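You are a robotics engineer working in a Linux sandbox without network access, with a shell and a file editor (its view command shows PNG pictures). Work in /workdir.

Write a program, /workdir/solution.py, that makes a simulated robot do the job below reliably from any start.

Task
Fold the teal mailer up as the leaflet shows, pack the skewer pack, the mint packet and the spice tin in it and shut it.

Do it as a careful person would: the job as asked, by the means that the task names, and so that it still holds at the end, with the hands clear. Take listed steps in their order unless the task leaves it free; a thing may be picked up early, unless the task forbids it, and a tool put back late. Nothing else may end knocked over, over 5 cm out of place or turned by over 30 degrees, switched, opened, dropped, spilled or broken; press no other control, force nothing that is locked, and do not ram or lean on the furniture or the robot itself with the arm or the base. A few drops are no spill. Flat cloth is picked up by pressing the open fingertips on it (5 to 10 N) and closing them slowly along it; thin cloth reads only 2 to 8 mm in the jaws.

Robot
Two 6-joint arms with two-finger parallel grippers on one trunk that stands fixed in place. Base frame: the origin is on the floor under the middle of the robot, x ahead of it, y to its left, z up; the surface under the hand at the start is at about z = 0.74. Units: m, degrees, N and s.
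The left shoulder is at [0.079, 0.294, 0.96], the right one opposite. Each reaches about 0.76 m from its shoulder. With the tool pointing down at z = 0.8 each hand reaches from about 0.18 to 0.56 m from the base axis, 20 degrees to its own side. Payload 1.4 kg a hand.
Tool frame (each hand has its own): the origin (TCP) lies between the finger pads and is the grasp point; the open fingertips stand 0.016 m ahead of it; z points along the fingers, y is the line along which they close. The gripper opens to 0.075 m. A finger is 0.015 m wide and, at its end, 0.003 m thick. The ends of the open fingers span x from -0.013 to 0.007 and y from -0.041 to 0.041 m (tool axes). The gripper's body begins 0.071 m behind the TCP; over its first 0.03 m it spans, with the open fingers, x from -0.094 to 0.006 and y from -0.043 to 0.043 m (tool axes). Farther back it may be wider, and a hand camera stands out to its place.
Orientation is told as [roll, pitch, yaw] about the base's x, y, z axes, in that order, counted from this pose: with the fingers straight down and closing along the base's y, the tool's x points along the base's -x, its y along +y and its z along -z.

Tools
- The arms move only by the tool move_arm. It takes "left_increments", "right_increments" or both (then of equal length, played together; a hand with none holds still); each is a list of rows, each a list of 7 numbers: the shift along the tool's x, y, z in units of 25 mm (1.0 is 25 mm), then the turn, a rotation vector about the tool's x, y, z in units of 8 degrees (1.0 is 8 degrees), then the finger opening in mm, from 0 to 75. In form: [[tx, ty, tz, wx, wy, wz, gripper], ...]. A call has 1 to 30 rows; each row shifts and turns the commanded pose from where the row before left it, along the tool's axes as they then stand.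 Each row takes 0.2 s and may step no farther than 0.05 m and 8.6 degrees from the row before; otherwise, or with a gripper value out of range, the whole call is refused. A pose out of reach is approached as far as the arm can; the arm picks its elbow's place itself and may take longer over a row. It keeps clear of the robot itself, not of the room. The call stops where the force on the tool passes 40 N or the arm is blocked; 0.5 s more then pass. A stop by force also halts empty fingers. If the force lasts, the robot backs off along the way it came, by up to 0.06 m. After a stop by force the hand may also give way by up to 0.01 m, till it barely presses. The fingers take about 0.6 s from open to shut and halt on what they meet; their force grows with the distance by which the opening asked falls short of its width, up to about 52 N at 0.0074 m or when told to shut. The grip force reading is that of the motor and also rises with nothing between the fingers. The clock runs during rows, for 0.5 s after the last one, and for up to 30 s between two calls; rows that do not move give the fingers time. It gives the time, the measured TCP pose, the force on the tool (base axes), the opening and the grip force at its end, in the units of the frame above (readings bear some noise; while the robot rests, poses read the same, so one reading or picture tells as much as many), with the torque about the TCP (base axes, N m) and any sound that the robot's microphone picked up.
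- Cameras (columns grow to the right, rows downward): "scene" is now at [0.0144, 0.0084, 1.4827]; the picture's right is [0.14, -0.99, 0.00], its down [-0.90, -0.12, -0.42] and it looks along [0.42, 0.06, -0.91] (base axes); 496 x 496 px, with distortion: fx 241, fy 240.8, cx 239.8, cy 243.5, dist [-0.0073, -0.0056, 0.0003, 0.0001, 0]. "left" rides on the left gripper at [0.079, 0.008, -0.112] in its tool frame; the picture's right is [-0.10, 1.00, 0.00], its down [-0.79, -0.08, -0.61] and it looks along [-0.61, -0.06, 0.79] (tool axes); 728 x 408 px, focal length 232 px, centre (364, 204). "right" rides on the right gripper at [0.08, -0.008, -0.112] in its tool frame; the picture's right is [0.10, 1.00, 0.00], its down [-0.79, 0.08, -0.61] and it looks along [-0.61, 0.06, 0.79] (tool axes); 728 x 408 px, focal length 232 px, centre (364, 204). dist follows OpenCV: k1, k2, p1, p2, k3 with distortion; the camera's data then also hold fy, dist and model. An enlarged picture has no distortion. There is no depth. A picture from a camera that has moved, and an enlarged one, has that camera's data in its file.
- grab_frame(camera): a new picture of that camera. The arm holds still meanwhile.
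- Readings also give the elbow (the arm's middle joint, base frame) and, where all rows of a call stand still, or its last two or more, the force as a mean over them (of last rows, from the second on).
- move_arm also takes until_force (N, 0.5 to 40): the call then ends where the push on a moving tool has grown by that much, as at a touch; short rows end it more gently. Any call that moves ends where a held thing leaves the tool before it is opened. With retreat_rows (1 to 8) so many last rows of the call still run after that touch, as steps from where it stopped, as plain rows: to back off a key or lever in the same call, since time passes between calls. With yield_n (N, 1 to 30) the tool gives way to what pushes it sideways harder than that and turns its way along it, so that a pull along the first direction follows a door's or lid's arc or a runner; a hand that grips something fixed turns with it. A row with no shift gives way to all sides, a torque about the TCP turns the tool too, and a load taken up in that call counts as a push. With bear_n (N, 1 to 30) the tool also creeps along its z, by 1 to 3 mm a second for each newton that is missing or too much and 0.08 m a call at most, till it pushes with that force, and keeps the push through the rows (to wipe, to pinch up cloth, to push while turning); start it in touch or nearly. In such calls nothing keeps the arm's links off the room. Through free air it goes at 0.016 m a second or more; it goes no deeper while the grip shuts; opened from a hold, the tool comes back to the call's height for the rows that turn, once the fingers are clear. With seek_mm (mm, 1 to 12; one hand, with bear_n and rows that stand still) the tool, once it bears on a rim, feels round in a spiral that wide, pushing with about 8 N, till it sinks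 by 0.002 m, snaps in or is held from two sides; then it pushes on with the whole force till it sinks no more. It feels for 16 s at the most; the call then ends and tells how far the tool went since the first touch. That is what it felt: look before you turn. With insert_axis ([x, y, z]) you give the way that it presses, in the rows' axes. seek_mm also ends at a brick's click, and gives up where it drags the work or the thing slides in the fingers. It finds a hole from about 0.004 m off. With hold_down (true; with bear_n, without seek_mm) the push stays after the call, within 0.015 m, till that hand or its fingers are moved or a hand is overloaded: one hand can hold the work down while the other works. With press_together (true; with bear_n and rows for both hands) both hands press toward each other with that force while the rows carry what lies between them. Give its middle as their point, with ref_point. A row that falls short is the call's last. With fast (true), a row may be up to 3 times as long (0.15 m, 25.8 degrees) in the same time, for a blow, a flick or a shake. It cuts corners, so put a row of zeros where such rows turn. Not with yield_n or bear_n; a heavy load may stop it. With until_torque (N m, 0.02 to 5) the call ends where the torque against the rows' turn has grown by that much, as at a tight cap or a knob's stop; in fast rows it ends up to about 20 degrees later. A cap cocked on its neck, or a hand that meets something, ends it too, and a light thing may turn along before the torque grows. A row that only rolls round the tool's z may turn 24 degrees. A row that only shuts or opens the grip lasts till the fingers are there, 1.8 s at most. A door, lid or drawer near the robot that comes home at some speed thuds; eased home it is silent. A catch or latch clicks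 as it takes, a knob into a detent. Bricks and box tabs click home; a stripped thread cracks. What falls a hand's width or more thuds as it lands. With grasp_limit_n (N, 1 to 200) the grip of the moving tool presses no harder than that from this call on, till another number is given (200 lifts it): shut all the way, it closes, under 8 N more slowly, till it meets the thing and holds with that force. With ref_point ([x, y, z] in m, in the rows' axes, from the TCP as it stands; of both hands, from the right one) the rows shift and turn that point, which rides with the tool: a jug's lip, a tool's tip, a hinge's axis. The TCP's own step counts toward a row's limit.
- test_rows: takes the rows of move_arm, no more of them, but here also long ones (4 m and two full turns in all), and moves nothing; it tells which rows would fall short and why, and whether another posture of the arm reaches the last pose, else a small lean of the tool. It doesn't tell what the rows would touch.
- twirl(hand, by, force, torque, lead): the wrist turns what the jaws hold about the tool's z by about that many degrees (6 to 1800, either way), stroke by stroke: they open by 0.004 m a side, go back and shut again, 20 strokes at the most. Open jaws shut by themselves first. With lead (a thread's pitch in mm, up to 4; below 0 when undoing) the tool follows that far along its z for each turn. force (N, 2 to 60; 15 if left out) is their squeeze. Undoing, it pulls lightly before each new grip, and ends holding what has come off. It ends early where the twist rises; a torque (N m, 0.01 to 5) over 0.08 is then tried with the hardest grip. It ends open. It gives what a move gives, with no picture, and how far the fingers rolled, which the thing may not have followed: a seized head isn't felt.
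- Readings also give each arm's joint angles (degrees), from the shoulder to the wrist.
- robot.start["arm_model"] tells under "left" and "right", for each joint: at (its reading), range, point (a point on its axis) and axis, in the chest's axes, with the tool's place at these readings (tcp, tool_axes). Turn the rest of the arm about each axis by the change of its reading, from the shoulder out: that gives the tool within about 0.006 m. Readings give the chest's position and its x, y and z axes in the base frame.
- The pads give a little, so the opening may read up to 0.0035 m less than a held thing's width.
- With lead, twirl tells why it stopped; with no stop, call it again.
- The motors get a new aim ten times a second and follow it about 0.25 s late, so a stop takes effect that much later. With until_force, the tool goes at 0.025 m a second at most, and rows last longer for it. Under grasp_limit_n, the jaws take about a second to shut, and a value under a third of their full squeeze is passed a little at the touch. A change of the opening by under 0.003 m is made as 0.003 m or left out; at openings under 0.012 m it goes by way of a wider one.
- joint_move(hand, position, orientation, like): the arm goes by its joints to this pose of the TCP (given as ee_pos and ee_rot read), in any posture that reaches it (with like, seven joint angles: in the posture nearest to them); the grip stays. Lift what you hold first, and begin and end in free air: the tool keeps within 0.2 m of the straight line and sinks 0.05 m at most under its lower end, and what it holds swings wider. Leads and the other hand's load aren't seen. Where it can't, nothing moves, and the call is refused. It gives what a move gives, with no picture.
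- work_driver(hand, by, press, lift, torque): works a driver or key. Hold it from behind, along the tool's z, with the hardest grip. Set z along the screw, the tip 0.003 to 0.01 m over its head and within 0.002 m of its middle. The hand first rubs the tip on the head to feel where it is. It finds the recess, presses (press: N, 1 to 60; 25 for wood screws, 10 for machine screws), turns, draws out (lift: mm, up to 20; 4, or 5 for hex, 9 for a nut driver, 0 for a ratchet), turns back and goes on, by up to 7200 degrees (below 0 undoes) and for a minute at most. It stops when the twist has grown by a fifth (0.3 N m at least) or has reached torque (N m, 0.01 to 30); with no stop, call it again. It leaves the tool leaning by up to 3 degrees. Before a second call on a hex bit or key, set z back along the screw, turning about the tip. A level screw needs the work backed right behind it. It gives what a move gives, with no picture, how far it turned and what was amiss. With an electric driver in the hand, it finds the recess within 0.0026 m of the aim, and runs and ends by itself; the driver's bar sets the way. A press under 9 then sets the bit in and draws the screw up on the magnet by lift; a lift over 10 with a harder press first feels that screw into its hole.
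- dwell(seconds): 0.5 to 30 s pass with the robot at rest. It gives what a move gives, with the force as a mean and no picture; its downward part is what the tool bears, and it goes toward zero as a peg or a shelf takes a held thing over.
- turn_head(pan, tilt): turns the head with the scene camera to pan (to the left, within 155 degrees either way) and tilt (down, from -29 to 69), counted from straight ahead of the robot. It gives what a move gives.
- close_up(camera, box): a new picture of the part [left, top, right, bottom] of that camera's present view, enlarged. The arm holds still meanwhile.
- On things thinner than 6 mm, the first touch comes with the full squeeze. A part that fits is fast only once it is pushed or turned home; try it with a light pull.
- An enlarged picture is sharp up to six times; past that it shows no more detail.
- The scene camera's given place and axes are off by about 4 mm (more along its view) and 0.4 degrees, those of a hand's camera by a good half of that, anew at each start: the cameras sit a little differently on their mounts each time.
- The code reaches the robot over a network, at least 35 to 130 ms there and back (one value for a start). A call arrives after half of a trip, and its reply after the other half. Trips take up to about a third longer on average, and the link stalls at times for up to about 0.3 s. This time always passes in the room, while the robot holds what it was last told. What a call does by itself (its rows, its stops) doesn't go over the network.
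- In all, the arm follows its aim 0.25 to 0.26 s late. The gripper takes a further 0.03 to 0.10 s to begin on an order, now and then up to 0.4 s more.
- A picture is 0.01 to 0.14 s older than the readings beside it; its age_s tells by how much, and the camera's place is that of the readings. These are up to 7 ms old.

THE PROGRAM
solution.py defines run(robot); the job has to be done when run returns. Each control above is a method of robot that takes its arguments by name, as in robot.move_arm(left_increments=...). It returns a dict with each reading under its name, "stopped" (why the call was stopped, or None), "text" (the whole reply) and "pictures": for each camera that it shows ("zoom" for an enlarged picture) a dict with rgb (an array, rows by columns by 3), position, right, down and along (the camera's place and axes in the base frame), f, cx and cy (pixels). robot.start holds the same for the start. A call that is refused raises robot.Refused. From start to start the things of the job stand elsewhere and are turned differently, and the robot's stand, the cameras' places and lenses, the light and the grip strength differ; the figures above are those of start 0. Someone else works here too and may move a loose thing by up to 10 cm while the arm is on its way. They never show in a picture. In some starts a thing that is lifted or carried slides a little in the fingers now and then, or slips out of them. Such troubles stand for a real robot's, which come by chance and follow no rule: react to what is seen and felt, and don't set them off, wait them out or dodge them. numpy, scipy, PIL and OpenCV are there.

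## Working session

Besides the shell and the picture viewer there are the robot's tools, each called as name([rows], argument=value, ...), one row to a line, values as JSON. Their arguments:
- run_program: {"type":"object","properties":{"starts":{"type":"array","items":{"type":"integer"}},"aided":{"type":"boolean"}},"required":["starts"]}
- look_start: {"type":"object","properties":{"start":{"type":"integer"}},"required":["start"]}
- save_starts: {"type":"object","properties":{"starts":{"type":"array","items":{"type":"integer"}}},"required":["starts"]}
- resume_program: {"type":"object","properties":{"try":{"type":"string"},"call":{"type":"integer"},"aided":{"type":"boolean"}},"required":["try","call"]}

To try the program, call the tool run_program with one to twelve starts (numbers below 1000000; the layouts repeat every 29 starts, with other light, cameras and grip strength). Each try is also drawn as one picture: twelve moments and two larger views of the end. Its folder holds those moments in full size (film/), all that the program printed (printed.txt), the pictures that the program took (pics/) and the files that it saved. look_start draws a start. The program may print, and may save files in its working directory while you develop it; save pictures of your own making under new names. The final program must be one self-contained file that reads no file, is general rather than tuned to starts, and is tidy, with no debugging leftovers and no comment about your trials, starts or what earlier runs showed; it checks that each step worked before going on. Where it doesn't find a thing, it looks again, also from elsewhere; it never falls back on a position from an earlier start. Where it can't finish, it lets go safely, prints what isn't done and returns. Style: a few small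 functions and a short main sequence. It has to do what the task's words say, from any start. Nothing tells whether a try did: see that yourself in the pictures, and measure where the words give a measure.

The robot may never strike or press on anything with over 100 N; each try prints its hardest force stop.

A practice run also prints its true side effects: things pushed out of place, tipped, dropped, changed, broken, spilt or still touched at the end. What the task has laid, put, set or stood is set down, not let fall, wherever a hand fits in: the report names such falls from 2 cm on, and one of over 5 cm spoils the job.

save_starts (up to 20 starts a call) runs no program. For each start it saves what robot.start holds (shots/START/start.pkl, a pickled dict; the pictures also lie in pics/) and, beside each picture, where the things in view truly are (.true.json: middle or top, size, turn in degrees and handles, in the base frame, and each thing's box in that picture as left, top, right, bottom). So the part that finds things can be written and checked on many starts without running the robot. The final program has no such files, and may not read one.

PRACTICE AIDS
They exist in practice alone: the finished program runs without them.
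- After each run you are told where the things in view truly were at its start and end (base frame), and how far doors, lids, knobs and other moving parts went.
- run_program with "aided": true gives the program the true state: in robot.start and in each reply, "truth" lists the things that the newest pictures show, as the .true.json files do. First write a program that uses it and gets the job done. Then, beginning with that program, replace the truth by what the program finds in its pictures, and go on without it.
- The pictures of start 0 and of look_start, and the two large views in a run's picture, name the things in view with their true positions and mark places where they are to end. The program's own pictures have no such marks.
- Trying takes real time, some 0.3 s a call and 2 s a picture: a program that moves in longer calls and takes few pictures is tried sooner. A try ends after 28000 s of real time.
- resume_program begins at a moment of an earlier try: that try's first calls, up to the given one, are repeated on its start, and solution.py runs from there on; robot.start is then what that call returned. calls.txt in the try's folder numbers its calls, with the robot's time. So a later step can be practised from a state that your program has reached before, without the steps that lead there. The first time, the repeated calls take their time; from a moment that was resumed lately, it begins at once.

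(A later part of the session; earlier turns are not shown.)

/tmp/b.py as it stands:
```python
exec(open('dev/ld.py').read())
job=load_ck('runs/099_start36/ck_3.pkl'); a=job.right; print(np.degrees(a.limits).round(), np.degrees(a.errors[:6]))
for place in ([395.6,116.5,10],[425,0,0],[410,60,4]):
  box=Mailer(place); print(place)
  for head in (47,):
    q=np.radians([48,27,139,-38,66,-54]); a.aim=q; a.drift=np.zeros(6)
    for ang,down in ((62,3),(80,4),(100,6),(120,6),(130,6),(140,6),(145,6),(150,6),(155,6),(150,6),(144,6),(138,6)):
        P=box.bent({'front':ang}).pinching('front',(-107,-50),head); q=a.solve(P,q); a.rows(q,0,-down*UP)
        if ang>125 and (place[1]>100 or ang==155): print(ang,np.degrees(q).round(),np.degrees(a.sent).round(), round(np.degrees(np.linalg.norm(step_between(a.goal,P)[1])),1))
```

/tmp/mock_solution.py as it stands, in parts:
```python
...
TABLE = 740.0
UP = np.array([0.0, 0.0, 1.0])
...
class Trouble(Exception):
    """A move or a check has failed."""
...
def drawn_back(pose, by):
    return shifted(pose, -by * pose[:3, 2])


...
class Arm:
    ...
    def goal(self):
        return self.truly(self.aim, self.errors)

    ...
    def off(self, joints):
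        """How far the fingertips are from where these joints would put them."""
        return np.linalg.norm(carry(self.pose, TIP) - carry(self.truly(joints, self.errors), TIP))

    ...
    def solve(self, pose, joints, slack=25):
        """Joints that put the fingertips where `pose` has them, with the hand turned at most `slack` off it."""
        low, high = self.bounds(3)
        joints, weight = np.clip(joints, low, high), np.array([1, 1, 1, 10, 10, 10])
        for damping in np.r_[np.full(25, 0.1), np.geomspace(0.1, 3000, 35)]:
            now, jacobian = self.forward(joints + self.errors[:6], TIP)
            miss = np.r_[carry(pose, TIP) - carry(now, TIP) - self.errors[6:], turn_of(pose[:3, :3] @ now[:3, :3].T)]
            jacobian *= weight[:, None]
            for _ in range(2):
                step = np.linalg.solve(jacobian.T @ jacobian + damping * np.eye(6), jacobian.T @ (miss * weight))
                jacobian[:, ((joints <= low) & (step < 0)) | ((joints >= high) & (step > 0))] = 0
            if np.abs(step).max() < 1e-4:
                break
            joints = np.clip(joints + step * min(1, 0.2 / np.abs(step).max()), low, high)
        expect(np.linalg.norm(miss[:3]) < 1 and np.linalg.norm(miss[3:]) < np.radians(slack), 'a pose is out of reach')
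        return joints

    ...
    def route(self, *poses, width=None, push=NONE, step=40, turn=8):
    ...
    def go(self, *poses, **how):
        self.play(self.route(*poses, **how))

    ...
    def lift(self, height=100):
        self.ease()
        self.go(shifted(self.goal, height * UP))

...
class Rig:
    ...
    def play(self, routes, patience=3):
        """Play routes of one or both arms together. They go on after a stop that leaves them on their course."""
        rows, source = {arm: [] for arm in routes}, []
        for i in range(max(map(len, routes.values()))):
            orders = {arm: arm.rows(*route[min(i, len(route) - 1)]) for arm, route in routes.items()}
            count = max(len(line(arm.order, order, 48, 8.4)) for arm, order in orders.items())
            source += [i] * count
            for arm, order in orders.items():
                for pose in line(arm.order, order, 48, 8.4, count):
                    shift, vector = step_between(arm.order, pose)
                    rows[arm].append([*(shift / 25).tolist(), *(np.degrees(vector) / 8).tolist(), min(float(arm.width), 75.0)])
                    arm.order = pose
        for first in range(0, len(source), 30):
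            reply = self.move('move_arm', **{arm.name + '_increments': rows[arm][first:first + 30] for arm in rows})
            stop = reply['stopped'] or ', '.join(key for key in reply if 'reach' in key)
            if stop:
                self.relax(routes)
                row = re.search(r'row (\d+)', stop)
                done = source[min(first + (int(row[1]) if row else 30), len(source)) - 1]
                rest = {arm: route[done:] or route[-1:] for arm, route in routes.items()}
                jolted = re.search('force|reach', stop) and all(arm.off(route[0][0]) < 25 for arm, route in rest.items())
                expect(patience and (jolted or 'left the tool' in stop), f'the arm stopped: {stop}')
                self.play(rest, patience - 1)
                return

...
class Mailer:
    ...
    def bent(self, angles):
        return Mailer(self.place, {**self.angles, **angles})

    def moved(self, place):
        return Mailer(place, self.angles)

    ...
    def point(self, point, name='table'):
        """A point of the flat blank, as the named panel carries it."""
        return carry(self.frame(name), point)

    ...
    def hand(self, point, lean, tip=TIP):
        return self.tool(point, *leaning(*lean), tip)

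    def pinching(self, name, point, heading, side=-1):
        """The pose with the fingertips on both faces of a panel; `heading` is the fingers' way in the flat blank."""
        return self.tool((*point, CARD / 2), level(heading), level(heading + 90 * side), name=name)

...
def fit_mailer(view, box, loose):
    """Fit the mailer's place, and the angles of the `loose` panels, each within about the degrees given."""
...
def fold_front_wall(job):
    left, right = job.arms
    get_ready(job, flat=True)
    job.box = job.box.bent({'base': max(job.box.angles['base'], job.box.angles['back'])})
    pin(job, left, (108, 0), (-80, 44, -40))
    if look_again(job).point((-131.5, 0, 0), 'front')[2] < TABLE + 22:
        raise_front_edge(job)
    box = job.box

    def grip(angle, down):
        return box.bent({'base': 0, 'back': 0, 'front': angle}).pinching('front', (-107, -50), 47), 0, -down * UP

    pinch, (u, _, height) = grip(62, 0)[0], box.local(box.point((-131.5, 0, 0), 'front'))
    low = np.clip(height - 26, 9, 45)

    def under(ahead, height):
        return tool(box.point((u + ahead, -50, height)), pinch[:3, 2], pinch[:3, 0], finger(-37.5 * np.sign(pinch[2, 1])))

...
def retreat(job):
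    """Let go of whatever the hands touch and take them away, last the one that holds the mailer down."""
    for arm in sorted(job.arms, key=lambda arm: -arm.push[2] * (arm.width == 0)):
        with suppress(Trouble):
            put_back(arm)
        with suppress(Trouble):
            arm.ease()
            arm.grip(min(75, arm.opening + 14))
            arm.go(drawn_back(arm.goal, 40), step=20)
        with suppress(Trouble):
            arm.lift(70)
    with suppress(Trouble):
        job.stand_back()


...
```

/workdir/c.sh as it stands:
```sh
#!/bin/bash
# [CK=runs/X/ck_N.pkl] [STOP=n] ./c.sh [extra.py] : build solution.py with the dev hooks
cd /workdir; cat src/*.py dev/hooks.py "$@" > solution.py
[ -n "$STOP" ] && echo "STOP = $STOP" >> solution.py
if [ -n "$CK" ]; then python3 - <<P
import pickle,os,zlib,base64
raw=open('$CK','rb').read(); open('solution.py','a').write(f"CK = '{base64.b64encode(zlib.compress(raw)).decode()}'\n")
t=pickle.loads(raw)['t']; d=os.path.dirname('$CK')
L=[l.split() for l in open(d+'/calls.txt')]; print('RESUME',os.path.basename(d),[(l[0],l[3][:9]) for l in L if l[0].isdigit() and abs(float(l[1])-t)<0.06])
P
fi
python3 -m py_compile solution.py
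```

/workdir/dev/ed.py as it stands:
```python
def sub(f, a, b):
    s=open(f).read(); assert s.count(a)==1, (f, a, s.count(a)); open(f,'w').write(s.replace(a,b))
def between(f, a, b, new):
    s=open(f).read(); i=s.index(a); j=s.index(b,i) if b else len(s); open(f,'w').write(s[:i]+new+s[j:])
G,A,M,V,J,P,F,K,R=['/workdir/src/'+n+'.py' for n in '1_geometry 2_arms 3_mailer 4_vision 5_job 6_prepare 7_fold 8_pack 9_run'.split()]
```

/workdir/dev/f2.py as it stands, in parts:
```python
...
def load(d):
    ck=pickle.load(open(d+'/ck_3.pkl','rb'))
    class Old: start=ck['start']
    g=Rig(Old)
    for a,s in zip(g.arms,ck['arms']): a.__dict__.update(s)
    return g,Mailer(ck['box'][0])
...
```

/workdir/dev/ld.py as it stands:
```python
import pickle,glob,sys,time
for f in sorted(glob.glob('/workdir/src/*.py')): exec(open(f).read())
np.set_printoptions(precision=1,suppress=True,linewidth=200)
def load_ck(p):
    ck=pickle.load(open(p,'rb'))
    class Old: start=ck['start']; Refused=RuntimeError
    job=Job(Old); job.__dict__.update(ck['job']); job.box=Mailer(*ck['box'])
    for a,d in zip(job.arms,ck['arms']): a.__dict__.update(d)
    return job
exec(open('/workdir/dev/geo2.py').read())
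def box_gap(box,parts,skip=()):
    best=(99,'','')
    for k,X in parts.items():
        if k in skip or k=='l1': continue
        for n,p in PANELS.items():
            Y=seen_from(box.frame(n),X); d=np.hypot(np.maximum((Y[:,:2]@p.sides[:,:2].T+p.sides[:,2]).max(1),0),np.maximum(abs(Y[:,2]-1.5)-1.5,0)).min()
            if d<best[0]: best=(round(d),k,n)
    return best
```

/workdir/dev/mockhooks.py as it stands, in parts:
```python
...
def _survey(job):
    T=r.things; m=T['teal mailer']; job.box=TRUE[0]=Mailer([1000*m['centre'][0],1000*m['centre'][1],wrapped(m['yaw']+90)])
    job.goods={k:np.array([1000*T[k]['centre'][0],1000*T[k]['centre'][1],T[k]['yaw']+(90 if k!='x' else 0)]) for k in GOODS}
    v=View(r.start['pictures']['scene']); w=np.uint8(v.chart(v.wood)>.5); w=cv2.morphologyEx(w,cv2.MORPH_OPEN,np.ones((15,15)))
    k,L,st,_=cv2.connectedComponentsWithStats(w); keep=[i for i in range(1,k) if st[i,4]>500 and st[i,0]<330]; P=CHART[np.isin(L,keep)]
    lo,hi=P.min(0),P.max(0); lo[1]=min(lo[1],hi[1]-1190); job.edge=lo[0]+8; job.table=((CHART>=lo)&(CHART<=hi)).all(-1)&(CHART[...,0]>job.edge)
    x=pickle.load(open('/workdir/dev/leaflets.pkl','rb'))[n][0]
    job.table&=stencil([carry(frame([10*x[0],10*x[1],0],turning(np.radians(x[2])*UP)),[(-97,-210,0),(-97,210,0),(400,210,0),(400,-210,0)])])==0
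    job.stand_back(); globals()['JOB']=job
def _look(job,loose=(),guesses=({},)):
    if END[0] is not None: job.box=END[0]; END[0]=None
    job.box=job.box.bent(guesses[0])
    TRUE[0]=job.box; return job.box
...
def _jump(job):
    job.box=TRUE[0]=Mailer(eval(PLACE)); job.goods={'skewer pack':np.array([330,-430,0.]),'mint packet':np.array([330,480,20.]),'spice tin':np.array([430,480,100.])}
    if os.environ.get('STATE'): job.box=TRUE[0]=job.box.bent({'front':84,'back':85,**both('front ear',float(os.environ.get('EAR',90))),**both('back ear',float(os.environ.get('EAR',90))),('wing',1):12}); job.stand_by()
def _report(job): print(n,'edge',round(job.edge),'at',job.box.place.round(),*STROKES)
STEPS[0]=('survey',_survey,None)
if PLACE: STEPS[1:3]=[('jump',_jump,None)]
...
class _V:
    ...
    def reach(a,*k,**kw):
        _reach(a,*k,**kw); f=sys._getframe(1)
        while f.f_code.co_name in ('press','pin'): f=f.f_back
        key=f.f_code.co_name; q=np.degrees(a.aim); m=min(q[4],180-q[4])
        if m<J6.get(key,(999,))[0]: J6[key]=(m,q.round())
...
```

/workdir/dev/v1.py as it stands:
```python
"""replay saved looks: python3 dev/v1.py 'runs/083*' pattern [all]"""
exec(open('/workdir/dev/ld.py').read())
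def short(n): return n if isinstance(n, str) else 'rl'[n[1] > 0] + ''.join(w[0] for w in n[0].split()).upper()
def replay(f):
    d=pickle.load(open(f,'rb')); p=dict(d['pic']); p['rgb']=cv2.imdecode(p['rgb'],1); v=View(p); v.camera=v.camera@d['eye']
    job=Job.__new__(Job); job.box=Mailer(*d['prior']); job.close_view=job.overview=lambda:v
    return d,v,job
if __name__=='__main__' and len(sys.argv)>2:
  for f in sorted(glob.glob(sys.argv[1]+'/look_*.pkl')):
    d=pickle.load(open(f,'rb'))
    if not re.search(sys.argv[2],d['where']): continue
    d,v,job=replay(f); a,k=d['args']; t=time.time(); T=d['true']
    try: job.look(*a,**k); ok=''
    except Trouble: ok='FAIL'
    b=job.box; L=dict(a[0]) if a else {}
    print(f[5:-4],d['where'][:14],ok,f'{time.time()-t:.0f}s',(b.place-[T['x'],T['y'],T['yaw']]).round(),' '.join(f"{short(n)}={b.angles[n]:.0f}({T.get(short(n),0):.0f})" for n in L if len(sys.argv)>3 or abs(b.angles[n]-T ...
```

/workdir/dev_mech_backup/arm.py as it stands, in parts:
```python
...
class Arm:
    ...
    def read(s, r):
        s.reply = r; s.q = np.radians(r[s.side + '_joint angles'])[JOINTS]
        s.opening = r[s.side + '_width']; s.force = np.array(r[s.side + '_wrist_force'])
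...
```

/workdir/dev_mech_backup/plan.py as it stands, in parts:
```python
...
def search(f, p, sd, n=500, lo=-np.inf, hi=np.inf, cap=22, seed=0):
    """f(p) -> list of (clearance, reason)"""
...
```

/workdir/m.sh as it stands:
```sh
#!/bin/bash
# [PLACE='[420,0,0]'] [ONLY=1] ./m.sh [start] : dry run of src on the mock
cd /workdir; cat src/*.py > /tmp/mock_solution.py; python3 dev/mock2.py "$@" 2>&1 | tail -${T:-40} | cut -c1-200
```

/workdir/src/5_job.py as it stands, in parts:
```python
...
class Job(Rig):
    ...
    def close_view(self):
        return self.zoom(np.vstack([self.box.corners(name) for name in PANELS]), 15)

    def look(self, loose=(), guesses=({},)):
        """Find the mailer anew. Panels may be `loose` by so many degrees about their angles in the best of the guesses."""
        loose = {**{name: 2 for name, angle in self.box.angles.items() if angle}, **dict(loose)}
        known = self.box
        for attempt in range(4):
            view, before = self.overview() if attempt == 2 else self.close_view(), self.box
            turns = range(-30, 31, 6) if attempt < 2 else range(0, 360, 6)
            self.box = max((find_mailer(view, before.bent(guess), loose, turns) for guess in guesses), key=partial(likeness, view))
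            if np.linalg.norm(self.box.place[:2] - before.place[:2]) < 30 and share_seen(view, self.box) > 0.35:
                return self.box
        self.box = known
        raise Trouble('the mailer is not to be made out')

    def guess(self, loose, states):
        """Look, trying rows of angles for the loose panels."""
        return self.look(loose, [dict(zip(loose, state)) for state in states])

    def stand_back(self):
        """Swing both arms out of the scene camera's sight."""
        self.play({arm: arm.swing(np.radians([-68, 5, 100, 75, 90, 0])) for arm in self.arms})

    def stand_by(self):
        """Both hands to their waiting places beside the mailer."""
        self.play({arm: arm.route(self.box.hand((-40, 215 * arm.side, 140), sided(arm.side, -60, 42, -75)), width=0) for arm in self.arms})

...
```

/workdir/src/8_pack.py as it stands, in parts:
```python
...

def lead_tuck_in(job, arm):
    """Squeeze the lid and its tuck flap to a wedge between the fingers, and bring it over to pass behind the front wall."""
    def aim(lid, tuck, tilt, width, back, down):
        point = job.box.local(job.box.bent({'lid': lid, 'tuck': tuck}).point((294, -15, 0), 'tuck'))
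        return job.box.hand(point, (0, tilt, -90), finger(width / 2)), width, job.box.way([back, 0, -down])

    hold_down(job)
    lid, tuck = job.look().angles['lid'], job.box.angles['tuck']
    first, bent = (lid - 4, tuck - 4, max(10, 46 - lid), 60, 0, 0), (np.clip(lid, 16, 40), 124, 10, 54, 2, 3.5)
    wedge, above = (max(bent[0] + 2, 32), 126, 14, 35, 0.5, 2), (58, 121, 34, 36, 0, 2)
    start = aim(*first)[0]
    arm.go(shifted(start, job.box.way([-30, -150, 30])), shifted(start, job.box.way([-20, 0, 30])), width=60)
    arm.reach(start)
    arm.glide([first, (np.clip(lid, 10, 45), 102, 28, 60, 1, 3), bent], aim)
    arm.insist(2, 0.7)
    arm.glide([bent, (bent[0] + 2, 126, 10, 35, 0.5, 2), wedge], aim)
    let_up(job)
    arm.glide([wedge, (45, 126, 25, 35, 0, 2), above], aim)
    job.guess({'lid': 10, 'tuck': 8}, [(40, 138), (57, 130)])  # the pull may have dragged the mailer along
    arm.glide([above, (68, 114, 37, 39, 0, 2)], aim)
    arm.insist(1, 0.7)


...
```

```bash
cd /workdir; cat > /tmp/e.py <<'E'
exec(open('dev/ed.py').read())
sub(K, """    job.guess({'lid': 10, 'tuck': 8}, [(40, 138), (57, 130)])  # the pull may have dragged the mailer along
""", """    track_front_wall(job)
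""")
sub(K, """def lead_tuck_in(job, arm):""", """def track_front_wall(job):
    \"\"\"A pull on the lid can drag the mailer along. The hand hides most of it, but the front wall shows how far.\"\"\"
    view, box = job.close_view(), job.box.bent({'lid': 50, 'tuck': 132})
    fits = [fit_mailer(view, box.moved(box.place - [back, 0, 0]), {}) for back in (0, 8, 16)]
    job.box = max((fit for fit in [box, *fits] if (np.abs(fit.place - box.place) < [26, 14, 6]).all()), key=partial(explained, view))


def lead_tuck_in(job, arm):""")
sub(K, """    job.stand_by()
    job.right.reach(job.box.hand((-20, -190, 80)""", """    job.stand_back()
    job.guess({'lid': 8, 'tuck': 8}, [(90, 88), (55, 70), (30, 85)])
    job.stand_by()
    job.right.reach(job.box.hand((-20, -190, 80)""")
sub(K, """    job.stand_by()
    job.stand_back()
    box = job.guess({'tuck': 8""", """    job.stand_by()
    job.stand_back()
    box = job.guess({'tuck': 8""")
sub(R, """            arm.grip(min(75, arm.opening + 14))
            arm.go(drawn_back(arm.goal, 40), step=20)
        with suppress(Trouble):
            arm.lift(70)
""", """            for _ in range(2):
                arm.grip(min(75, 3 * arm.opening + 14))
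                arm.go(drawn_back(arm.goal, 35), step=20)
        with suppress(Trouble):
            while arm.goal[2, 3] < TABLE + 200:
                arm.lift(50)
""")
sub(A, """                row = re.search(r'row (\\d+)', stop)
                done = source[min(first + (int(row[1]) if row else 30), len(source)) - 1]
                rest = {arm: route[done:] or route[-1:] for arm, route in routes.items()}
""", """                row, played = re.search(r'row (\\d+)', stop), source[first:first + 30]
                done = played[min(int(row[1]), len(played)) - 1] if row else min(played, key=miss)
                rest = {arm: route[done:] or route[-1:] for arm, route in routes.items()}
""")
sub(A, """        rows, source = {arm: [] for arm in routes}, []
""", """        def miss(i):
            return max(arm.off(route[min(i, len(route) - 1)][0]) for arm, route in routes.items())

        rows, source = {arm: [] for arm in routes}, []
""")
sub(A, """                jolted = re.search('force|reach', stop) and all(arm.off(route[0][0]) < 25 for arm, route in rest.items())
""", """                jolted = re.search('force|reach', stop) and miss(done) < 25
""")
sub(J, "            turns = range(-30, 31, 6) if attempt < 2 else range(0, 360, 6)\n", "            turns = range(-30, 31, 6) if attempt < 2 else range(-60, 61, 6)\n")
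sub(F, """    box = job.box

    def grip(angle, down):
        return box.bent({'base': 0, 'back': 0, 'front': angle}).pinching('front', (-107, -50), 47), 0, -down * UP
""", """    box, v = job.box, np.interp(job.box.place[1], [40, 115], [-50, -80])  # where the right hand reaches it

    def grip(angle, down):
        return box.bent({'base': 0, 'back': 0, 'front': angle}).pinching('front', (-107, v), 47), 0, -down * UP
""")
sub(F, "box.point((u + ahead, -50, height))", "box.point((u + ahead, v, height))")
E
python3 /tmp/e.py; sed -i 's/(-107,-50),head/(-107,np.interp(place[1],[40,115],[-50,-80])),head/; s/ang>125 and (place\[1\]>100 or ang==155)/ang==155/' /tmp/b.py; python3 /tmp/b.py | tail -6; grep -n "lid_from_the_side\|check_lid\|off_grip" dev/mockhooks.py | cut -c1-160; PLACE='[430,0,0]' PACKED=1 STEPS='[14,15,16,17]' ./m.sh 0 | cut -c1-170 | tail -5; PLACE='[396,116,10]' STEPS='[3]' ./m.sh 7 | cut -c1-170 | tail -8
```

```text
[395.6, 116.5, 10]
155 [ 25.  88.  27.  85.  23. -48.] [ 25.  91.  27.  82.  27. -48.] 15.8
[425, 0, 0]
155 [ 14.  80.  45.  85.  25. -57.] [ 14.  83.  45.  81.  28. -57.] 11.8
[410, 60, 4]
155 [ 21.  84.  36.  85.  23. -52.] [ 21.  87.  36.  81.  27. -52.] 11.9
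73:def lid_from_the_side(view, box): return box.bent({'lid': 91})
79:off_grip = lambda *a: 0
  File "solution.py", line 1657, in lead_tuck_in
  File "solution.py", line 1634, in track_front_wall
  File "solution.py", line 818, in close_view
  File "solution.py", line 808, in zoom
AttributeError: 'NoneType' object has no attribute 'pixels'
7 edge 200 at [396. 116.  10.]
The mailer is folded, packed and shut.
pry_front_edge FOREARM CMD 33  at 1155,1157,1158
fold_front_wall TRUNK CMD 11 right at 1189,1190,1193,1194,1195
fold_front_wall leaned 11 right[ 24.  86.  33.  85.  24. -49.] at 1196,1198
fold_front_wall table 7 right body at 1196
mock ok 147 s
```

```bash
cd /workdir; echo "track_front_wall = lambda job: None" >> dev/mockhooks.py; PLACE='[430,0,0]' PACKED=1 STEPS='[14,15,16,17]' ./m.sh 0 | cut -c1-170 | tail -3; sed -i 's/\[40, 115\], \[-50, -80\]/[40, 115], [-50, -50.0]/' src/7_fold.py; PLACE='[396,116,10]' STEPS='[3]' ./m.sh 7 | cut -c1-170 | tail -5; sed -i 's/\[40, 115\], \[-50, -50.0\]/[40, 115], [-50, -75]/' src/7_fold.py; PLACE='[396,116,10]' STEPS='[3]' ./m.sh 7 | cut -c1-170 | tail -5; grep -n "TRUNK" dev/mock2.py dev/geo2.py | cut -c1-260
```

```text
The mailer is folded, packed and shut.
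fold_tuck leaned 5 right[  12.   43.  134.  -85.   29. -105.] at 1592,1594
mock ok 204 s
fold_front_wall TRUNK CMD 12 right at 1189,1190,1193,1194,1195
fold_front_wall leaned 10 right[ 25.  89.  28.  85.  23. -46.] at 1196,1198
fold_front_wall table 6 right body at 1196
fold_front_wall hit ('outer', -1) 4 right body 0 at 1196
mock ok 147 s
fold_front_wall TRUNK CMD 11 right at 1189,1190,1193,1194,1195
fold_front_wall leaned 11 right[ 24.  86.  32.  85.  24. -48.] at 1196,1198
fold_front_wall table 6 right body at 1196
fold_front_wall hit ('outer', -1) 5 right body 0 at 1196
mock ok 147 s
dev/mock2.py:23:        X = np.vstack([v for k, v in parts.items() if k != 'l1']); note('TRUNK CMD', np.maximum(np.hypot(X[:, 0], np.maximum(abs(X[:, 1]) - 280, 0)) - 160, X[:, 2] - 920).min(), 22, a.name)
```

```bash
cd /workdir; sed -i 's/\[40, 115\], \[-50, -75\]/[40, 115], [-50, -80]/' src/7_fold.py; cat > /tmp/v.py <<'E'
exec(open('dev/v1.py').read().split("if __name__")[0])
for d0 in sorted(glob.glob('runs/099*'))[:4]:
  n=0
  for f in sorted(glob.glob(d0+'/look_*.pkl')):
    d=pickle.load(open(f,'rb'))
    if 'lead_tuck_in' not in d['where'] or not d['args'][0] or n>0: continue
    n+=1; d,v,job=replay(f); T=d['true']; t=np.array([T['x'],T['y'],T['yaw']]); job.box=job.box.moved(job.box.place+[10,0,0]); t0=time.time()
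    track_front_wall(job); print(job.box.place-t, time.time()-t0)
E
python3 /tmp/v.py; cat > /tmp/x.py <<'E'
_tf=track_front_wall
def track_front_wall(job):
    retreat(job); print('after retreat', job.right.goal[:3,3].round()); raise Trouble('test')
E
cp dev/mockhooks.py /tmp/mh.py; cat /tmp/x.py >> dev/mockhooks.py; PLACE='[430,0,0]' PACKED=1 STEPS='[14,15,16,17]' ./m.sh 0 | cut -c1-170 | tail -8; cp /tmp/mh.py dev/mockhooks.py; sed -n '/    def play(self, routes/,/    def relax/p' src/2_arms.py; ./c.sh
```

```text
[-6.9 -4.1  0. ] 0.1959080696105957
[-2.6 -3.5  0.6] 0.19718670845031738
[-9.   0.6 -0.2] 0.20827555656433105
[ 2.1  2.1 -0.3] 0.2008821964263916
0 edge 204 at [430.   0.   0.]
after retreat [ 154. -533.  977.]
TROUBLE test
Not done: shut the lid
fold_tuck leaned 5 right[  12.   43.  134.  -85.   29. -105.] at 1592,1594
mock ok 179 s
    def play(self, routes, patience=3):
        """Play routes of one or both arms together. They go on after a stop that leaves them on their course."""
        def miss(i):
            return max(arm.off(route[min(i, len(route) - 1)][0]) for arm, route in routes.items())

        rows, source = {arm: [] for arm in routes}, []
        for i in range(max(map(len, routes.values()))):
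            orders = {arm: arm.rows(*route[min(i, len(route) - 1)]) for arm, route in routes.items()}
            count = max(len(line(arm.order, order, 48, 8.4)) for arm, order in orders.items())
            source += [i] * count
            for arm, order in orders.items():
                for pose in line(arm.order, order, 48, 8.4, count):
                    shift, vector = step_between(arm.order, pose)
                    rows[arm].append([*(shift / 25).tolist(), *(np.degrees(vector) / 8).tolist(), min(float(arm.width), 75.0)])
                    arm.order = pose
        for first in range(0, len(source), 30):
            reply = self.move('move_arm', **{arm.name + '_increments': rows[arm][first:first + 30] for arm in rows})
            stop = reply['stopped'] or ', '.join(key for key in reply if 'reach' in key)
            if stop:
                self.relax(routes)
                row, played = re.search(r'row (\d+)', stop), source[first:first + 30]
                done = played[min(int(row[1]), len(played)) - 1] if row else min(played, key=miss)
                rest = {arm: route[done:] or route[-1:] for arm, route in routes.items()}
                jolted = re.search('force|reach', stop) and miss(done) < 25
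                expect(patience and (jolted or 'left the tool' in stop), f'the arm stopped: {stop}')
                self.play(rest, patience - 1)
                return

    def relax(self, stopped=()):
```

```bash
cd /workdir; sed -i 's/else min(played, key=miss)/else min(played[::-1], key=miss)/' src/2_arms.py; ./c.sh; ./m.sh 3 | tail -1
```

```text
mock ok 895 s
```

run_program(starts=[20,55,36,33,32,42,43,44], aided=true)

```text
start 20: the program ran to its end; ended at 1405 s after 866 calls; force stops 0; side effects: none; picture: runs/100_start20/film.png
truly, at the start (base frame, m): teal mailer middle [0.445, 0.09, 0.741], turned 33.0 degrees; skewer pack middle [0.363, -0.249, 0.748], turned -176.0 degrees; teal mailer inside top [0.442, 0.094, 0.743], turned 33.0 degrees; mint packet middle [0.613, 0.369, 0.748], turned -121.0 degrees; spice tin middle [0.453, 0.491, 0.748], turned -149.0 degrees; teal mailer left inner wall middle [0.262, -0.026, 0.741], turned to 0.0 degrees (shut 90.0, open 0.0); teal mailer left wall top middle [0.295, -0.005, 0.741], turned to 0.0 degrees (shut 90.0, open 0.0); teal mailer left outer wall middle [0.327, 0.015, 0.741], turned to 0.0 degrees (shut 90.0, open 0.0); teal mailer left front ear middle [0.388, -0.059, 0.741], turned to -0.0 degrees (shut 90.0, open 0.0); teal mailer left back ear middle [0.286, 0.102, 0.741], turned to 0.0 degrees (shut 90.0, open 0.0); teal mailer left lid wing middle [0.241, 0.189, 0.741], turned to 0.0 degrees (shut 90.0, open 0.0); teal mailer front wall middle [0.497, 0.009, 0.741], turned to 0.0 degrees (shut 90.0, open 0.0); teal mailer back wall middle [0.392, 0.172, 0.741], turned to -0.0 degrees (shut 90.0, open 0.0); teal mailer tuck flap middle [0.292, 0.33, 0.741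], turned to -0.0 degrees (shut 90.0, open 0.0); teal mailer lid middle [0.341, 0.252, 0.741], turned to -0.0 degrees (shut 90.0, open 0.0); teal mailer right lid wing middle [0.441, 0.317, 0.741], turned to 0.0 degrees (shut 90.0, open 0.0)
truly, at the end (base frame, m): teal mailer middle [0.433, 0.005, 0.741], turned -90.0 degrees; skewer pack middle [0.441, 0.009, 0.751], turned -98.0 degrees; teal mailer inside top [0.437, 0.005, 0.743], turned -90.0 degrees
truly, parts that move: teal mailer left inner wall turns from 90 (shut) to 0 (open) degrees: 0 at the start, 0 to 110.2 on the way, 100.7 at the end; teal mailer left wall top turns from 90 (shut) to 0 (open) degrees: 0 at the start, -0.2 to 82.8 on the way, 78.6 at the end; teal mailer left outer wall turns from 90 (shut) to 0 (open) degrees: 0 at the start, -0.1 to 90.9 on the way, 89.7 at the end; teal mailer left front ear turns from 90 (shut) to 0 (open) degrees: -0 at the start, -6.7 to 154 on the way, 89.6 at the end; teal mailer left back ear turns from 90 (shut) to 0 (open) degrees: 0 at the start, -18.6 to 154.9 on the way, 89.6 at the end; teal mailer left lid wing turns from 90 (shut) to 0 (open) degrees: 0 at the start, 0 to 155.8 on the way, 89.2 at the end; teal mailer front wall turns from 90 (shut) to 0 (open) degrees: 0 at the start, -0.1 to 139.3 on the way, 89.3 at the end; teal mailer back wall turns from 90 (shut) to 0 (open) degrees: -0 at the start, -0 to 144.6 on the way, 91.1 at the end
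the skewer pack does not lie in the middle
The mailer is folded, packed and shut.

start 55: the program ran to its end; ended at 1157 s after 733 calls; force stops 1, the hardest at 40 N; side effects: none; picture: runs/100_start55/film.png
truly, at the start (base frame, m): teal mailer middle [0.374, 0.104, 0.741], turned -96.0 degrees; skewer pack middle [0.479, -0.351, 0.748], turned -166.0 degrees; teal mailer inside top [0.378, 0.104, 0.743], turned -96.0 degrees; mint packet middle [0.492, 0.422, 0.748], turned -38.0 degrees; spice tin middle [0.257, 0.412, 0.748], turned -87.0 degrees; teal mailer right front ear middle [0.265, -0.012, 0.741], turned to -0.0 degrees (shut 90.0, open 0.0); teal mailer left front ear middle [0.292, 0.241, 0.741], turned to -0.0 degrees (shut 90.0, open 0.0); teal mailer left outer wall middle [0.389, 0.242, 0.741], turned to 0.0 degrees (shut 90.0, open 0.0); teal mailer right outer wall middle [0.359, -0.034, 0.741], turned to 0.0 degrees (shut 90.0, open 0.0); teal mailer left wall top middle [0.393, 0.281, 0.741], turned to 0.0 degrees (shut 90.0, open 0.0); teal mailer front wall middle [0.278, 0.115, 0.741], turned to 0.0 degrees (shut 90.0, open 0.0); teal mailer right wall top middle [0.355, -0.073, 0.741], turned to 0.0 degrees (shut 90.0, open 0.0); teal mailer left inner wall middle [0.397, 0.319, 0.741], turned to 0.0 degrees (shut 90.0, open 0.0); teal mailer right inner wall middle [0.351, -0.111, 0.741], turned to 0.0 degrees (shut 90.0, open 0.0); teal mailer right back ear middle [0.455, -0.033, 0.741], turned to 0.0 degrees (shut 90.0, open 0.0); teal mailer left back ear middle [0.483, 0.221, 0.741], turned to 0.0 degrees (shut 90.0, open 0.0)
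truly, at the end (base frame, m): teal mailer middle [0.42, -0.013, 0.741], turned -92.0 degrees; skewer pack middle [0.419, -0.015, 0.751], turned -99.0 degrees; teal mailer inside top [0.424, -0.013, 0.743], turned -92.0 degrees
truly, parts that move: teal mailer right front ear turns from 90 (shut) to 0 (open) degrees: -0 at the start, -11.3 to 161.2 on the way, 89.5 at the end; teal mailer left front ear turns from 90 (shut) to 0 (open) degrees: -0 at the start, -11.3 to 155.2 on the way, 89.7 at the end; teal mailer left outer wall turns from 90 (shut) to 0 (open) degrees: 0 at the start, 0 to 90.8 on the way, 89.7 at the end; teal mailer right outer wall turns from 90 (shut) to 0 (open) degrees: 0 at the start, 0 to 90.4 on the way, 89.6 at the end; teal mailer left wall top turns from 90 (shut) to 0 (open) degrees: 0 at the start, 0 to 91.2 on the way, 80.8 at the end; teal mailer front wall turns from 90 (shut) to 0 (open) degrees: 0 at the start, 0 to 141.7 on the way, 89.4 at the end; teal mailer right wall top turns from 90 (shut) to 0 (open) degrees: 0 at the start, -0.2 to 99.6 on the way, 89 at the end; teal mailer left inner wall turns from 90 (shut) to 0 (open) degrees: 0 at the start, -0.1 to 108 on the way, 98.6 at the end
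the skewer pack does not lie in the middle
The mailer is folded, packed and shut.

start 36: the program ran to its end; ended at 1185 s after 766 calls; force stops 0; side effects: none; picture: runs/100_start36/film.png
truly, at the start (base frame, m): teal mailer middle [0.357, 0.09, 0.741], turned -69.0 degrees; skewer pack middle [0.517, -0.263, 0.748], turned 42.0 degrees; teal mailer inside top [0.361, 0.091, 0.743], turned -69.0 degrees; mint packet middle [0.575, 0.37, 0.748], turned -6.0 degrees; spice tin middle [0.272, 0.435, 0.748], turned -25.0 degrees; teal mailer right front ear middle [0.315, -0.064, 0.741], turned to -0.0 degrees (shut 90.0, open 0.0); teal mailer front wall middle [0.267, 0.054, 0.741], turned to 0.0 degrees (shut 90.0, open 0.0); teal mailer left inner wall middle [0.278, 0.291, 0.741], turned to 0.0 degrees (shut 90.0, open 0.0); teal mailer left back ear middle [0.399, 0.244, 0.741], turned to 0.0 degrees (shut 90.0, open 0.0); teal mailer left wall top middle [0.292, 0.255, 0.741], turned to 0.0 degrees (shut 90.0, open 0.0); teal mailer right outer wall middle [0.408, -0.039, 0.741], turned to 0.0 degrees (shut 90.0, open 0.0); teal mailer right wall top middle [0.422, -0.076, 0.741], turned to 0.0 degrees (shut 90.0, open 0.0); teal mailer left outer wall middle [0.306, 0.219, 0.741], turned to 0.0 degrees (shut 90.0, open 0.0); teal mailer left lid wing middle [0.493, 0.271, 0.741], turned to 0.0 degrees (shut 90.0, open 0.0); teal mailer right inner wall middle [0.436, -0.111, 0.741], turned to 0.0 degrees (shut 90.0, open 0.0); teal mailer left front ear middle [0.221, 0.174, 0.741], turned to -0.0 degrees (shut 90.0, open 0.0)
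truly, at the end (base frame, m): teal mailer middle [0.429, -0.007, 0.741], turned -96.0 degrees; skewer pack middle [0.428, -0.008, 0.751], turned 76.0 degrees; teal mailer inside top [0.433, -0.008, 0.743], turned -96.0 degrees
truly, parts that move: teal mailer right front ear turns from 90 (shut) to 0 (open) degrees: -0 at the start, -5.6 to 157.1 on the way, 89.5 at the end; teal mailer front wall turns from 90 (shut) to 0 (open) degrees: 0 at the start, 0 to 139.6 on the way, 89.3 at the end; teal mailer left inner wall turns from 90 (shut) to 0 (open) degrees: 0 at the start, -0.1 to 114.6 on the way, 99.6 at the end; teal mailer left back ear turns from 90 (shut) to 0 (open) degrees: 0 at the start, -14.4 to 155.1 on the way, 89.6 at the end; teal mailer left wall top turns from 90 (shut) to 0 (open) degrees: 0 at the start, 0 to 81.1 on the way, 79.7 at the end; teal mailer right outer wall turns from 90 (shut) to 0 (open) degrees: 0 at the start, -0.2 to 90.4 on the way, 89.6 at the end; teal mailer right wall top turns from 90 (shut) to 0 (open) degrees: 0 at the start, -0.2 to 98.2 on the way, 90.9 at the end; teal mailer left outer wall turns from 90 (shut) to 0 (open) degrees: 0 at the start, 0 to 91.5 on the way, 89.7 at the end
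The mailer is folded, packed and shut.

start 33: the program ran to its end; ended at 1345 s after 839 calls; force stops 2, the hardest at 40 N; side effects: none; picture: runs/100_start33/film.png
truly, at the start (base frame, m): teal mailer middle [0.422, 0.166, 0.741], turned -91.0 degrees; skewer pack middle [0.426, -0.286, 0.748], turned 159.0 degrees; teal mailer inside top [0.426, 0.166, 0.743], turned -91.0 degrees; mint packet middle [0.247, 0.558, 0.748], turned -118.0 degrees; spice tin middle [0.267, 0.382, 0.748], turned -159.0 degrees; teal mailer right front ear middle [0.325, 0.039, 0.741], turned to -0.0 degrees (shut 90.0, open 0.0); teal mailer left front ear middle [0.328, 0.294, 0.741], turned to -0.0 degrees (shut 90.0, open 0.0); teal mailer left inner wall middle [0.424, 0.382, 0.741], turned to 0.0 degrees (shut 90.0, open 0.0); teal mailer left wall top middle [0.424, 0.344, 0.741], turned to 0.0 degrees (shut 90.0, open 0.0); teal mailer right wall top middle [0.421, -0.012, 0.741], turned to 0.0 degrees (shut 90.0, open 0.0); teal mailer left outer wall middle [0.423, 0.305, 0.741], turned to 0.0 degrees (shut 90.0, open 0.0); teal mailer right outer wall middle [0.421, 0.027, 0.741], turned to 0.0 degrees (shut 90.0, open 0.0); teal mailer right inner wall middle [0.42, -0.05, 0.741], turned to 0.0 degrees (shut 90.0, open 0.0); teal mailer front wall middle [0.325, 0.167, 0.741], turned to 0.0 degrees (shut 90.0, open 0.0); teal mailer left back ear middle [0.519, 0.293, 0.741], turned to 0.0 degrees (shut 90.0, open 0.0); teal mailer right back ear middle [0.517, 0.037, 0.741], turned to 0.0 degrees (shut 90.0, open 0.0)
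truly, at the end (base frame, m): teal mailer middle [0.423, -0.008, 0.741], turned -91.0 degrees; skewer pack middle [0.423, -0.009, 0.751], turned -99.0 degrees; teal mailer inside top [0.427, -0.008, 0.743], turned -91.0 degrees
truly, parts that move: teal mailer right front ear turns from 90 (shut) to 0 (open) degrees: -0 at the start, -8.6 to 156.2 on the way, 89.5 at the end; teal mailer left front ear turns from 90 (shut) to 0 (open) degrees: -0 at the start, -9.9 to 157.1 on the way, 89.5 at the end; teal mailer left inner wall turns from 90 (shut) to 0 (open) degrees: 0 at the start, -0.1 to 119.3 on the way, 89.7 at the end; teal mailer left wall top turns from 90 (shut) to 0 (open) degrees: 0 at the start, 0 to 92.2 on the way, 89.7 at the end; teal mailer right wall top turns from 90 (shut) to 0 (open) degrees: 0 at the start, -0.7 to 99.7 on the way, 92.5 at the end; teal mailer left outer wall turns from 90 (shut) to 0 (open) degrees: 0 at the start, -0.7 to 91.3 on the way, 89.6 at the end; teal mailer right outer wall turns from 90 (shut) to 0 (open) degrees: 0 at the start, -0.6 to 90.4 on the way, 89.6 at the end; teal mailer right inner wall turns from 90 (shut) to 0 (open) degrees: 0 at the start, -0.7 to 111.9 on the way, 86.9 at the end
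the skewer pack does not lie in the middle
the spice tin has slipped
the spice tin is not in the mailer
The mailer is folded, packed and shut.

start 32: the program ran to its end; ended at 1243 s after 788 calls; force stops 0; side effects: none; picture: runs/100_start32/film.png
truly, at the start (base frame, m): teal mailer middle [0.454, 0.123, 0.741], turned -147.0 degrees; skewer pack middle [0.453, -0.275, 0.748], turned 40.0 degrees; teal mailer inside top [0.456, 0.12, 0.743], turned -147.0 degrees; mint packet middle [0.371, 0.418, 0.748], turned -121.0 degrees; spice tin middle [0.523, 0.49, 0.748], turned 145.0 degrees; teal mailer right inner wall middle [0.273, 0.005, 0.741], turned to -0.0 degrees (shut 90.0, open 0.0); teal mailer right wall top middle [0.305, 0.026, 0.741], turned to -0.0 degrees (shut 90.0, open 0.0); teal mailer right outer wall middle [0.337, 0.047, 0.741], turned to -0.0 degrees (shut 90.0, open 0.0); teal mailer right back ear middle [0.4, -0.027, 0.741], turned to 0.0 degrees (shut 90.0, open 0.0); teal mailer right front ear middle [0.294, 0.133, 0.741], turned to -0.0 degrees (shut 90.0, open 0.0); teal mailer right lid wing middle [0.46, -0.103, 0.741], turned to 0.0 degrees (shut 90.0, open 0.0); teal mailer front wall middle [0.4, 0.204, 0.741], turned to 0.0 degrees (shut 90.0, open 0.0); teal mailer back wall middle [0.507, 0.042, 0.741], turned to -0.0 degrees (shut 90.0, open 0.0); teal mailer left front ear middle [0.508, 0.273, 0.741], turned to -0.0 degrees (shut 90.0, open 0.0); teal mailer lid middle [0.559, -0.037, 0.741], turned to -0.0 degrees (shut 90.0, open 0.0); teal mailer left outer wall middle [0.57, 0.2, 0.741], turned to 0.0 degrees (shut 90.0, open 0.0)
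truly, at the end (base frame, m): teal mailer middle [0.418, 0.0, 0.741], turned -93.0 degrees; skewer pack middle [0.416, -0.001, 0.751], turned 78.0 degrees; teal mailer inside top [0.422, 0.0, 0.743], turned -93.0 degrees
truly, parts that move: teal mailer right inner wall turns from 90 (shut) to 0 (open) degrees: -0 at the start, -0.3 to 121.4 on the way, 90.7 at the end; teal mailer right wall top turns from 90 (shut) to 0 (open) degrees: -0 at the start, -0.5 to 90.2 on the way, 88.7 at the end; teal mailer right outer wall turns from 90 (shut) to 0 (open) degrees: -0 at the start, -0 to 90.4 on the way, 89.6 at the end; teal mailer right back ear turns from 90 (shut) to 0 (open) degrees: 0 at the start, -13.3 to 157.3 on the way, 89.6 at the end; teal mailer right front ear turns from 90 (shut) to 0 (open) degrees: -0 at the start, -10.6 to 159.2 on the way, 89.5 at the end; teal mailer right lid wing turns from 90 (shut) to 0 (open) degrees: 0 at the start, 0 to 153.3 on the way, 89.2 at the end; teal mailer front wall turns from 90 (shut) to 0 (open) degrees: 0 at the start, 0 to 141.4 on the way, 89.3 at the end; teal mailer back wall turns from 90 (shut) to 0 (open) degrees: -0 at the start, -0 to 142.4 on the way, 91.1 at the end
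the arm stopped: right hand out of reach, approached as far as the arm can
the tabs of a side wall have not clicked home
The mailer is folded, packed and shut.

start 42: the program ran to its end; ended at 1202 s after 780 calls; force stops 0; side effects: none; picture: runs/100_start42/film.png
truly, at the start (base frame, m): teal mailer middle [0.302, -0.024, 0.741], turned -89.0 degrees; skewer pack middle [0.345, -0.396, 0.748], turned -73.0 degrees; teal mailer inside top [0.306, -0.024, 0.743], turned -89.0 degrees; mint packet middle [0.34, 0.386, 0.748], turned -125.0 degrees; spice tin middle [0.46, 0.239, 0.748], turned 15.0 degrees; teal mailer right outer wall middle [0.305, -0.163, 0.741], turned to 0.0 degrees (shut 90.0, open 0.0); teal mailer left wall top middle [0.299, 0.154, 0.741], turned to 0.0 degrees (shut 90.0, open 0.0); teal mailer left inner wall middle [0.298, 0.192, 0.741], turned to 0.0 degrees (shut 90.0, open 0.0); teal mailer left outer wall middle [0.3, 0.115, 0.741], turned to 0.0 degrees (shut 90.0, open 0.0); teal mailer right wall top middle [0.305, -0.202, 0.741], turned to 0.0 degrees (shut 90.0, open 0.0); teal mailer right back ear middle [0.4, -0.15, 0.741], turned to 0.0 degrees (shut 90.0, open 0.0); teal mailer right front ear middle [0.209, -0.153, 0.741], turned to -0.0 degrees (shut 90.0, open 0.0); teal mailer right inner wall middle [0.306, -0.24, 0.741], turned to 0.0 degrees (shut 90.0, open 0.0); teal mailer left front ear middle [0.204, 0.102, 0.741], turned to -0.0 degrees (shut 90.0, open 0.0); teal mailer back wall middle [0.399, -0.022, 0.741], turned to -0.0 degrees (shut 90.0, open 0.0); teal mailer left back ear middle [0.395, 0.105, 0.741], turned to 0.0 degrees (shut 90.0, open 0.0)
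truly, at the end (base frame, m): teal mailer middle [0.421, 0.002, 0.741], turned -91.0 degrees; skewer pack middle [0.422, 0.002, 0.751], turned 81.0 degrees; teal mailer inside top [0.425, 0.002, 0.743], turned -91.0 degrees
truly, parts that move: teal mailer right outer wall turns from 90 (shut) to 0 (open) degrees: 0 at the start, 0 to 90.4 on the way, 89.6 at the end; teal mailer left wall top turns from 90 (shut) to 0 (open) degrees: 0 at the start, 0 to 88.9 on the way, 86.8 at the end; teal mailer left inner wall turns from 90 (shut) to 0 (open) degrees: 0 at the start, 0 to 115.7 on the way, 92.6 at the end; teal mailer left outer wall turns from 90 (shut) to 0 (open) degrees: 0 at the start, 0 to 91 on the way, 89.6 at the end; teal mailer right wall top turns from 90 (shut) to 0 (open) degrees: 0 at the start, -0.2 to 99.5 on the way, 85 at the end; teal mailer right back ear turns from 90 (shut) to 0 (open) degrees: 0 at the start, -17.3 to 158.6 on the way, 89.6 at the end; teal mailer right front ear turns from 90 (shut) to 0 (open) degrees: -0 at the start, -10.5 to 158.8 on the way, 89.6 at the end; teal mailer right inner wall turns from 90 (shut) to 0 (open) degrees: 0 at the start, 0 to 112 on the way, 94.4 at the end
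The mailer is folded, packed and shut.

start 43: the program ran to its end; ended at 1425 s after 898 calls; force stops 0; side effects: none; picture: runs/100_start43/film.png
truly, at the start (base frame, m): teal mailer middle [0.544, 0.289, 0.741], turned 144.0 degrees; skewer pack middle [0.434, -0.202, 0.748], turned 96.0 degrees; teal mailer inside top [0.541, 0.286, 0.743], turned 144.0 degrees; mint packet middle [0.662, 0.565, 0.748], turned 73.0 degrees; spice tin middle [0.466, 0.577, 0.748], turned -54.0 degrees; teal mailer tuck flap middle [0.375, 0.06, 0.741], turned to -0.0 degrees (shut 90.0, open 0.0); teal mailer right inner wall middle [0.37, 0.417, 0.741], turned to 0.0 degrees (shut 90.0, open 0.0); teal mailer right back ear middle [0.384, 0.288, 0.741], turned to 0.0 degrees (shut 90.0, open 0.0); teal mailer right lid wing middle [0.334, 0.204, 0.741], turned to 0.0 degrees (shut 90.0, open 0.0); teal mailer lid middle [0.43, 0.134, 0.741], turned to -0.0 degrees (shut 90.0, open 0.0); teal mailer right wall top middle [0.401, 0.395, 0.741], turned to 0.0 degrees (shut 90.0, open 0.0); teal mailer right outer wall middle [0.432, 0.372, 0.741], turned to 0.0 degrees (shut 90.0, open 0.0); teal mailer left lid wing middle [0.525, 0.064, 0.741], turned to 0.0 degrees (shut 90.0, open 0.0); teal mailer back wall middle [0.486, 0.211, 0.741], turned to -0.0 degrees (shut 90.0, open 0.0); teal mailer right front ear middle [0.498, 0.442, 0.741], turned to -0.0 degrees (shut 90.0, open 0.0); teal mailer left back ear middle [0.59, 0.136, 0.741], turned to 0.0 degrees (shut 90.0, open 0.0)
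truly, at the end (base frame, m): teal mailer middle [0.412, 0.003, 0.741], turned -89.0 degrees; skewer pack middle [0.413, 0.005, 0.751], turned -98.0 degrees; teal mailer inside top [0.416, 0.003, 0.743], turned -89.0 degrees
truly, parts that move: teal mailer tuck flap turns from 90 (shut) to 0 (open) degrees: -0 at the start, -0 to 141.9 on the way, 88.5 at the end; teal mailer right inner wall turns from 90 (shut) to 0 (open) degrees: 0 at the start, -0.1 to 99.2 on the way, 89 at the end; teal mailer right back ear turns from 90 (shut) to 0 (open) degrees: 0 at the start, -16.3 to 159 on the way, 89.6 at the end; teal mailer right lid wing turns from 90 (shut) to 0 (open) degrees: 0 at the start, 0 to 152.2 on the way, 89.2 at the end; teal mailer lid turns from 90 (shut) to 0 (open) degrees: -0 at the start, -15.9 to 91.1 on the way, 91.1 at the end; teal mailer right wall top turns from 90 (shut) to 0 (open) degrees: 0 at the start, -0.1 to 99.1 on the way, 90.4 at the end; teal mailer right outer wall turns from 90 (shut) to 0 (open) degrees: 0 at the start, 0 to 90.4 on the way, 89.6 at the end; teal mailer left lid wing turns from 90 (shut) to 0 (open) degrees: 0 at the start, 0 to 150.1 on the way, 89.2 at the end
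the side flap jams
a side wall does not stand
a wing has not stayed in
The mailer is folded, packed and shut.

start 44: the program ran to its end; ended at 1166 s after 750 calls; force stops 0; side effects: none; picture: runs/100_start44/film.png
truly, at the start (base frame, m): teal mailer middle [0.331, -0.01, 0.741], turned -69.0 degrees; skewer pack middle [0.468, -0.355, 0.748], turned 27.0 degrees; teal mailer inside top [0.334, -0.009, 0.743], turned -69.0 degrees; mint packet middle [0.451, 0.279, 0.748], turned 37.0 degrees; spice tin middle [0.306, 0.408, 0.748], turned 66.0 degrees; teal mailer front wall middle [0.24, -0.044, 0.741], turned to 0.0 degrees (shut 90.0, open 0.0); teal mailer right front ear middle [0.286, -0.163, 0.741], turned to -0.0 degrees (shut 90.0, open 0.0); teal mailer right outer wall middle [0.38, -0.14, 0.741], turned to 0.0 degrees (shut 90.0, open 0.0); teal mailer left front ear middle [0.196, 0.076, 0.741], turned to -0.0 degrees (shut 90.0, open 0.0); teal mailer right wall top middle [0.393, -0.177, 0.741], turned to 0.0 degrees (shut 90.0, open 0.0); teal mailer back wall middle [0.422, 0.024, 0.741], turned to -0.0 degrees (shut 90.0, open 0.0); teal mailer left wall top middle [0.268, 0.156, 0.741], turned to 0.0 degrees (shut 90.0, open 0.0); teal mailer left outer wall middle [0.282, 0.12, 0.741], turned to 0.0 degrees (shut 90.0, open 0.0); teal mailer left inner wall middle [0.255, 0.192, 0.741], turned to 0.0 degrees (shut 90.0, open 0.0); teal mailer left back ear middle [0.375, 0.143, 0.741], turned to 0.0 degrees (shut 90.0, open 0.0); teal mailer right back ear middle [0.465, -0.096, 0.741], turned to 0.0 degrees (shut 90.0, open 0.0)
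truly, at the end (base frame, m): teal mailer middle [0.428, -0.011, 0.741], turned -89.0 degrees; skewer pack middle [0.425, -0.015, 0.751], turned 82.0 degrees; teal mailer inside top [0.432, -0.011, 0.743], turned -89.0 degrees
truly, parts that move: teal mailer front wall turns from 90 (shut) to 0 (open) degrees: 0 at the start, -0.1 to 141.2 on the way, 89.3 at the end; teal mailer right front ear turns from 90 (shut) to 0 (open) degrees: -0 at the start, -10.3 to 157.4 on the way, 89.6 at the end; teal mailer right outer wall turns from 90 (shut) to 0 (open) degrees: 0 at the start, 0 to 90.4 on the way, 89.6 at the end; teal mailer left front ear turns from 90 (shut) to 0 (open) degrees: -0 at the start, -10.3 to 157.1 on the way, 89.6 at the end; teal mailer right wall top turns from 90 (shut) to 0 (open) degrees: 0 at the start, -0.1 to 99.6 on the way, 91.2 at the end; teal mailer back wall turns from 90 (shut) to 0 (open) degrees: -0 at the start, -0 to 144.5 on the way, 91.1 at the end; teal mailer left wall top turns from 90 (shut) to 0 (open) degrees: 0 at the start, 0 to 90.5 on the way, 87.4 at the end; teal mailer left outer wall turns from 90 (shut) to 0 (open) degrees: 0 at the start, 0 to 90.7 on the way, 89.6 at the end
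The mailer is folded, packed and shut.
```

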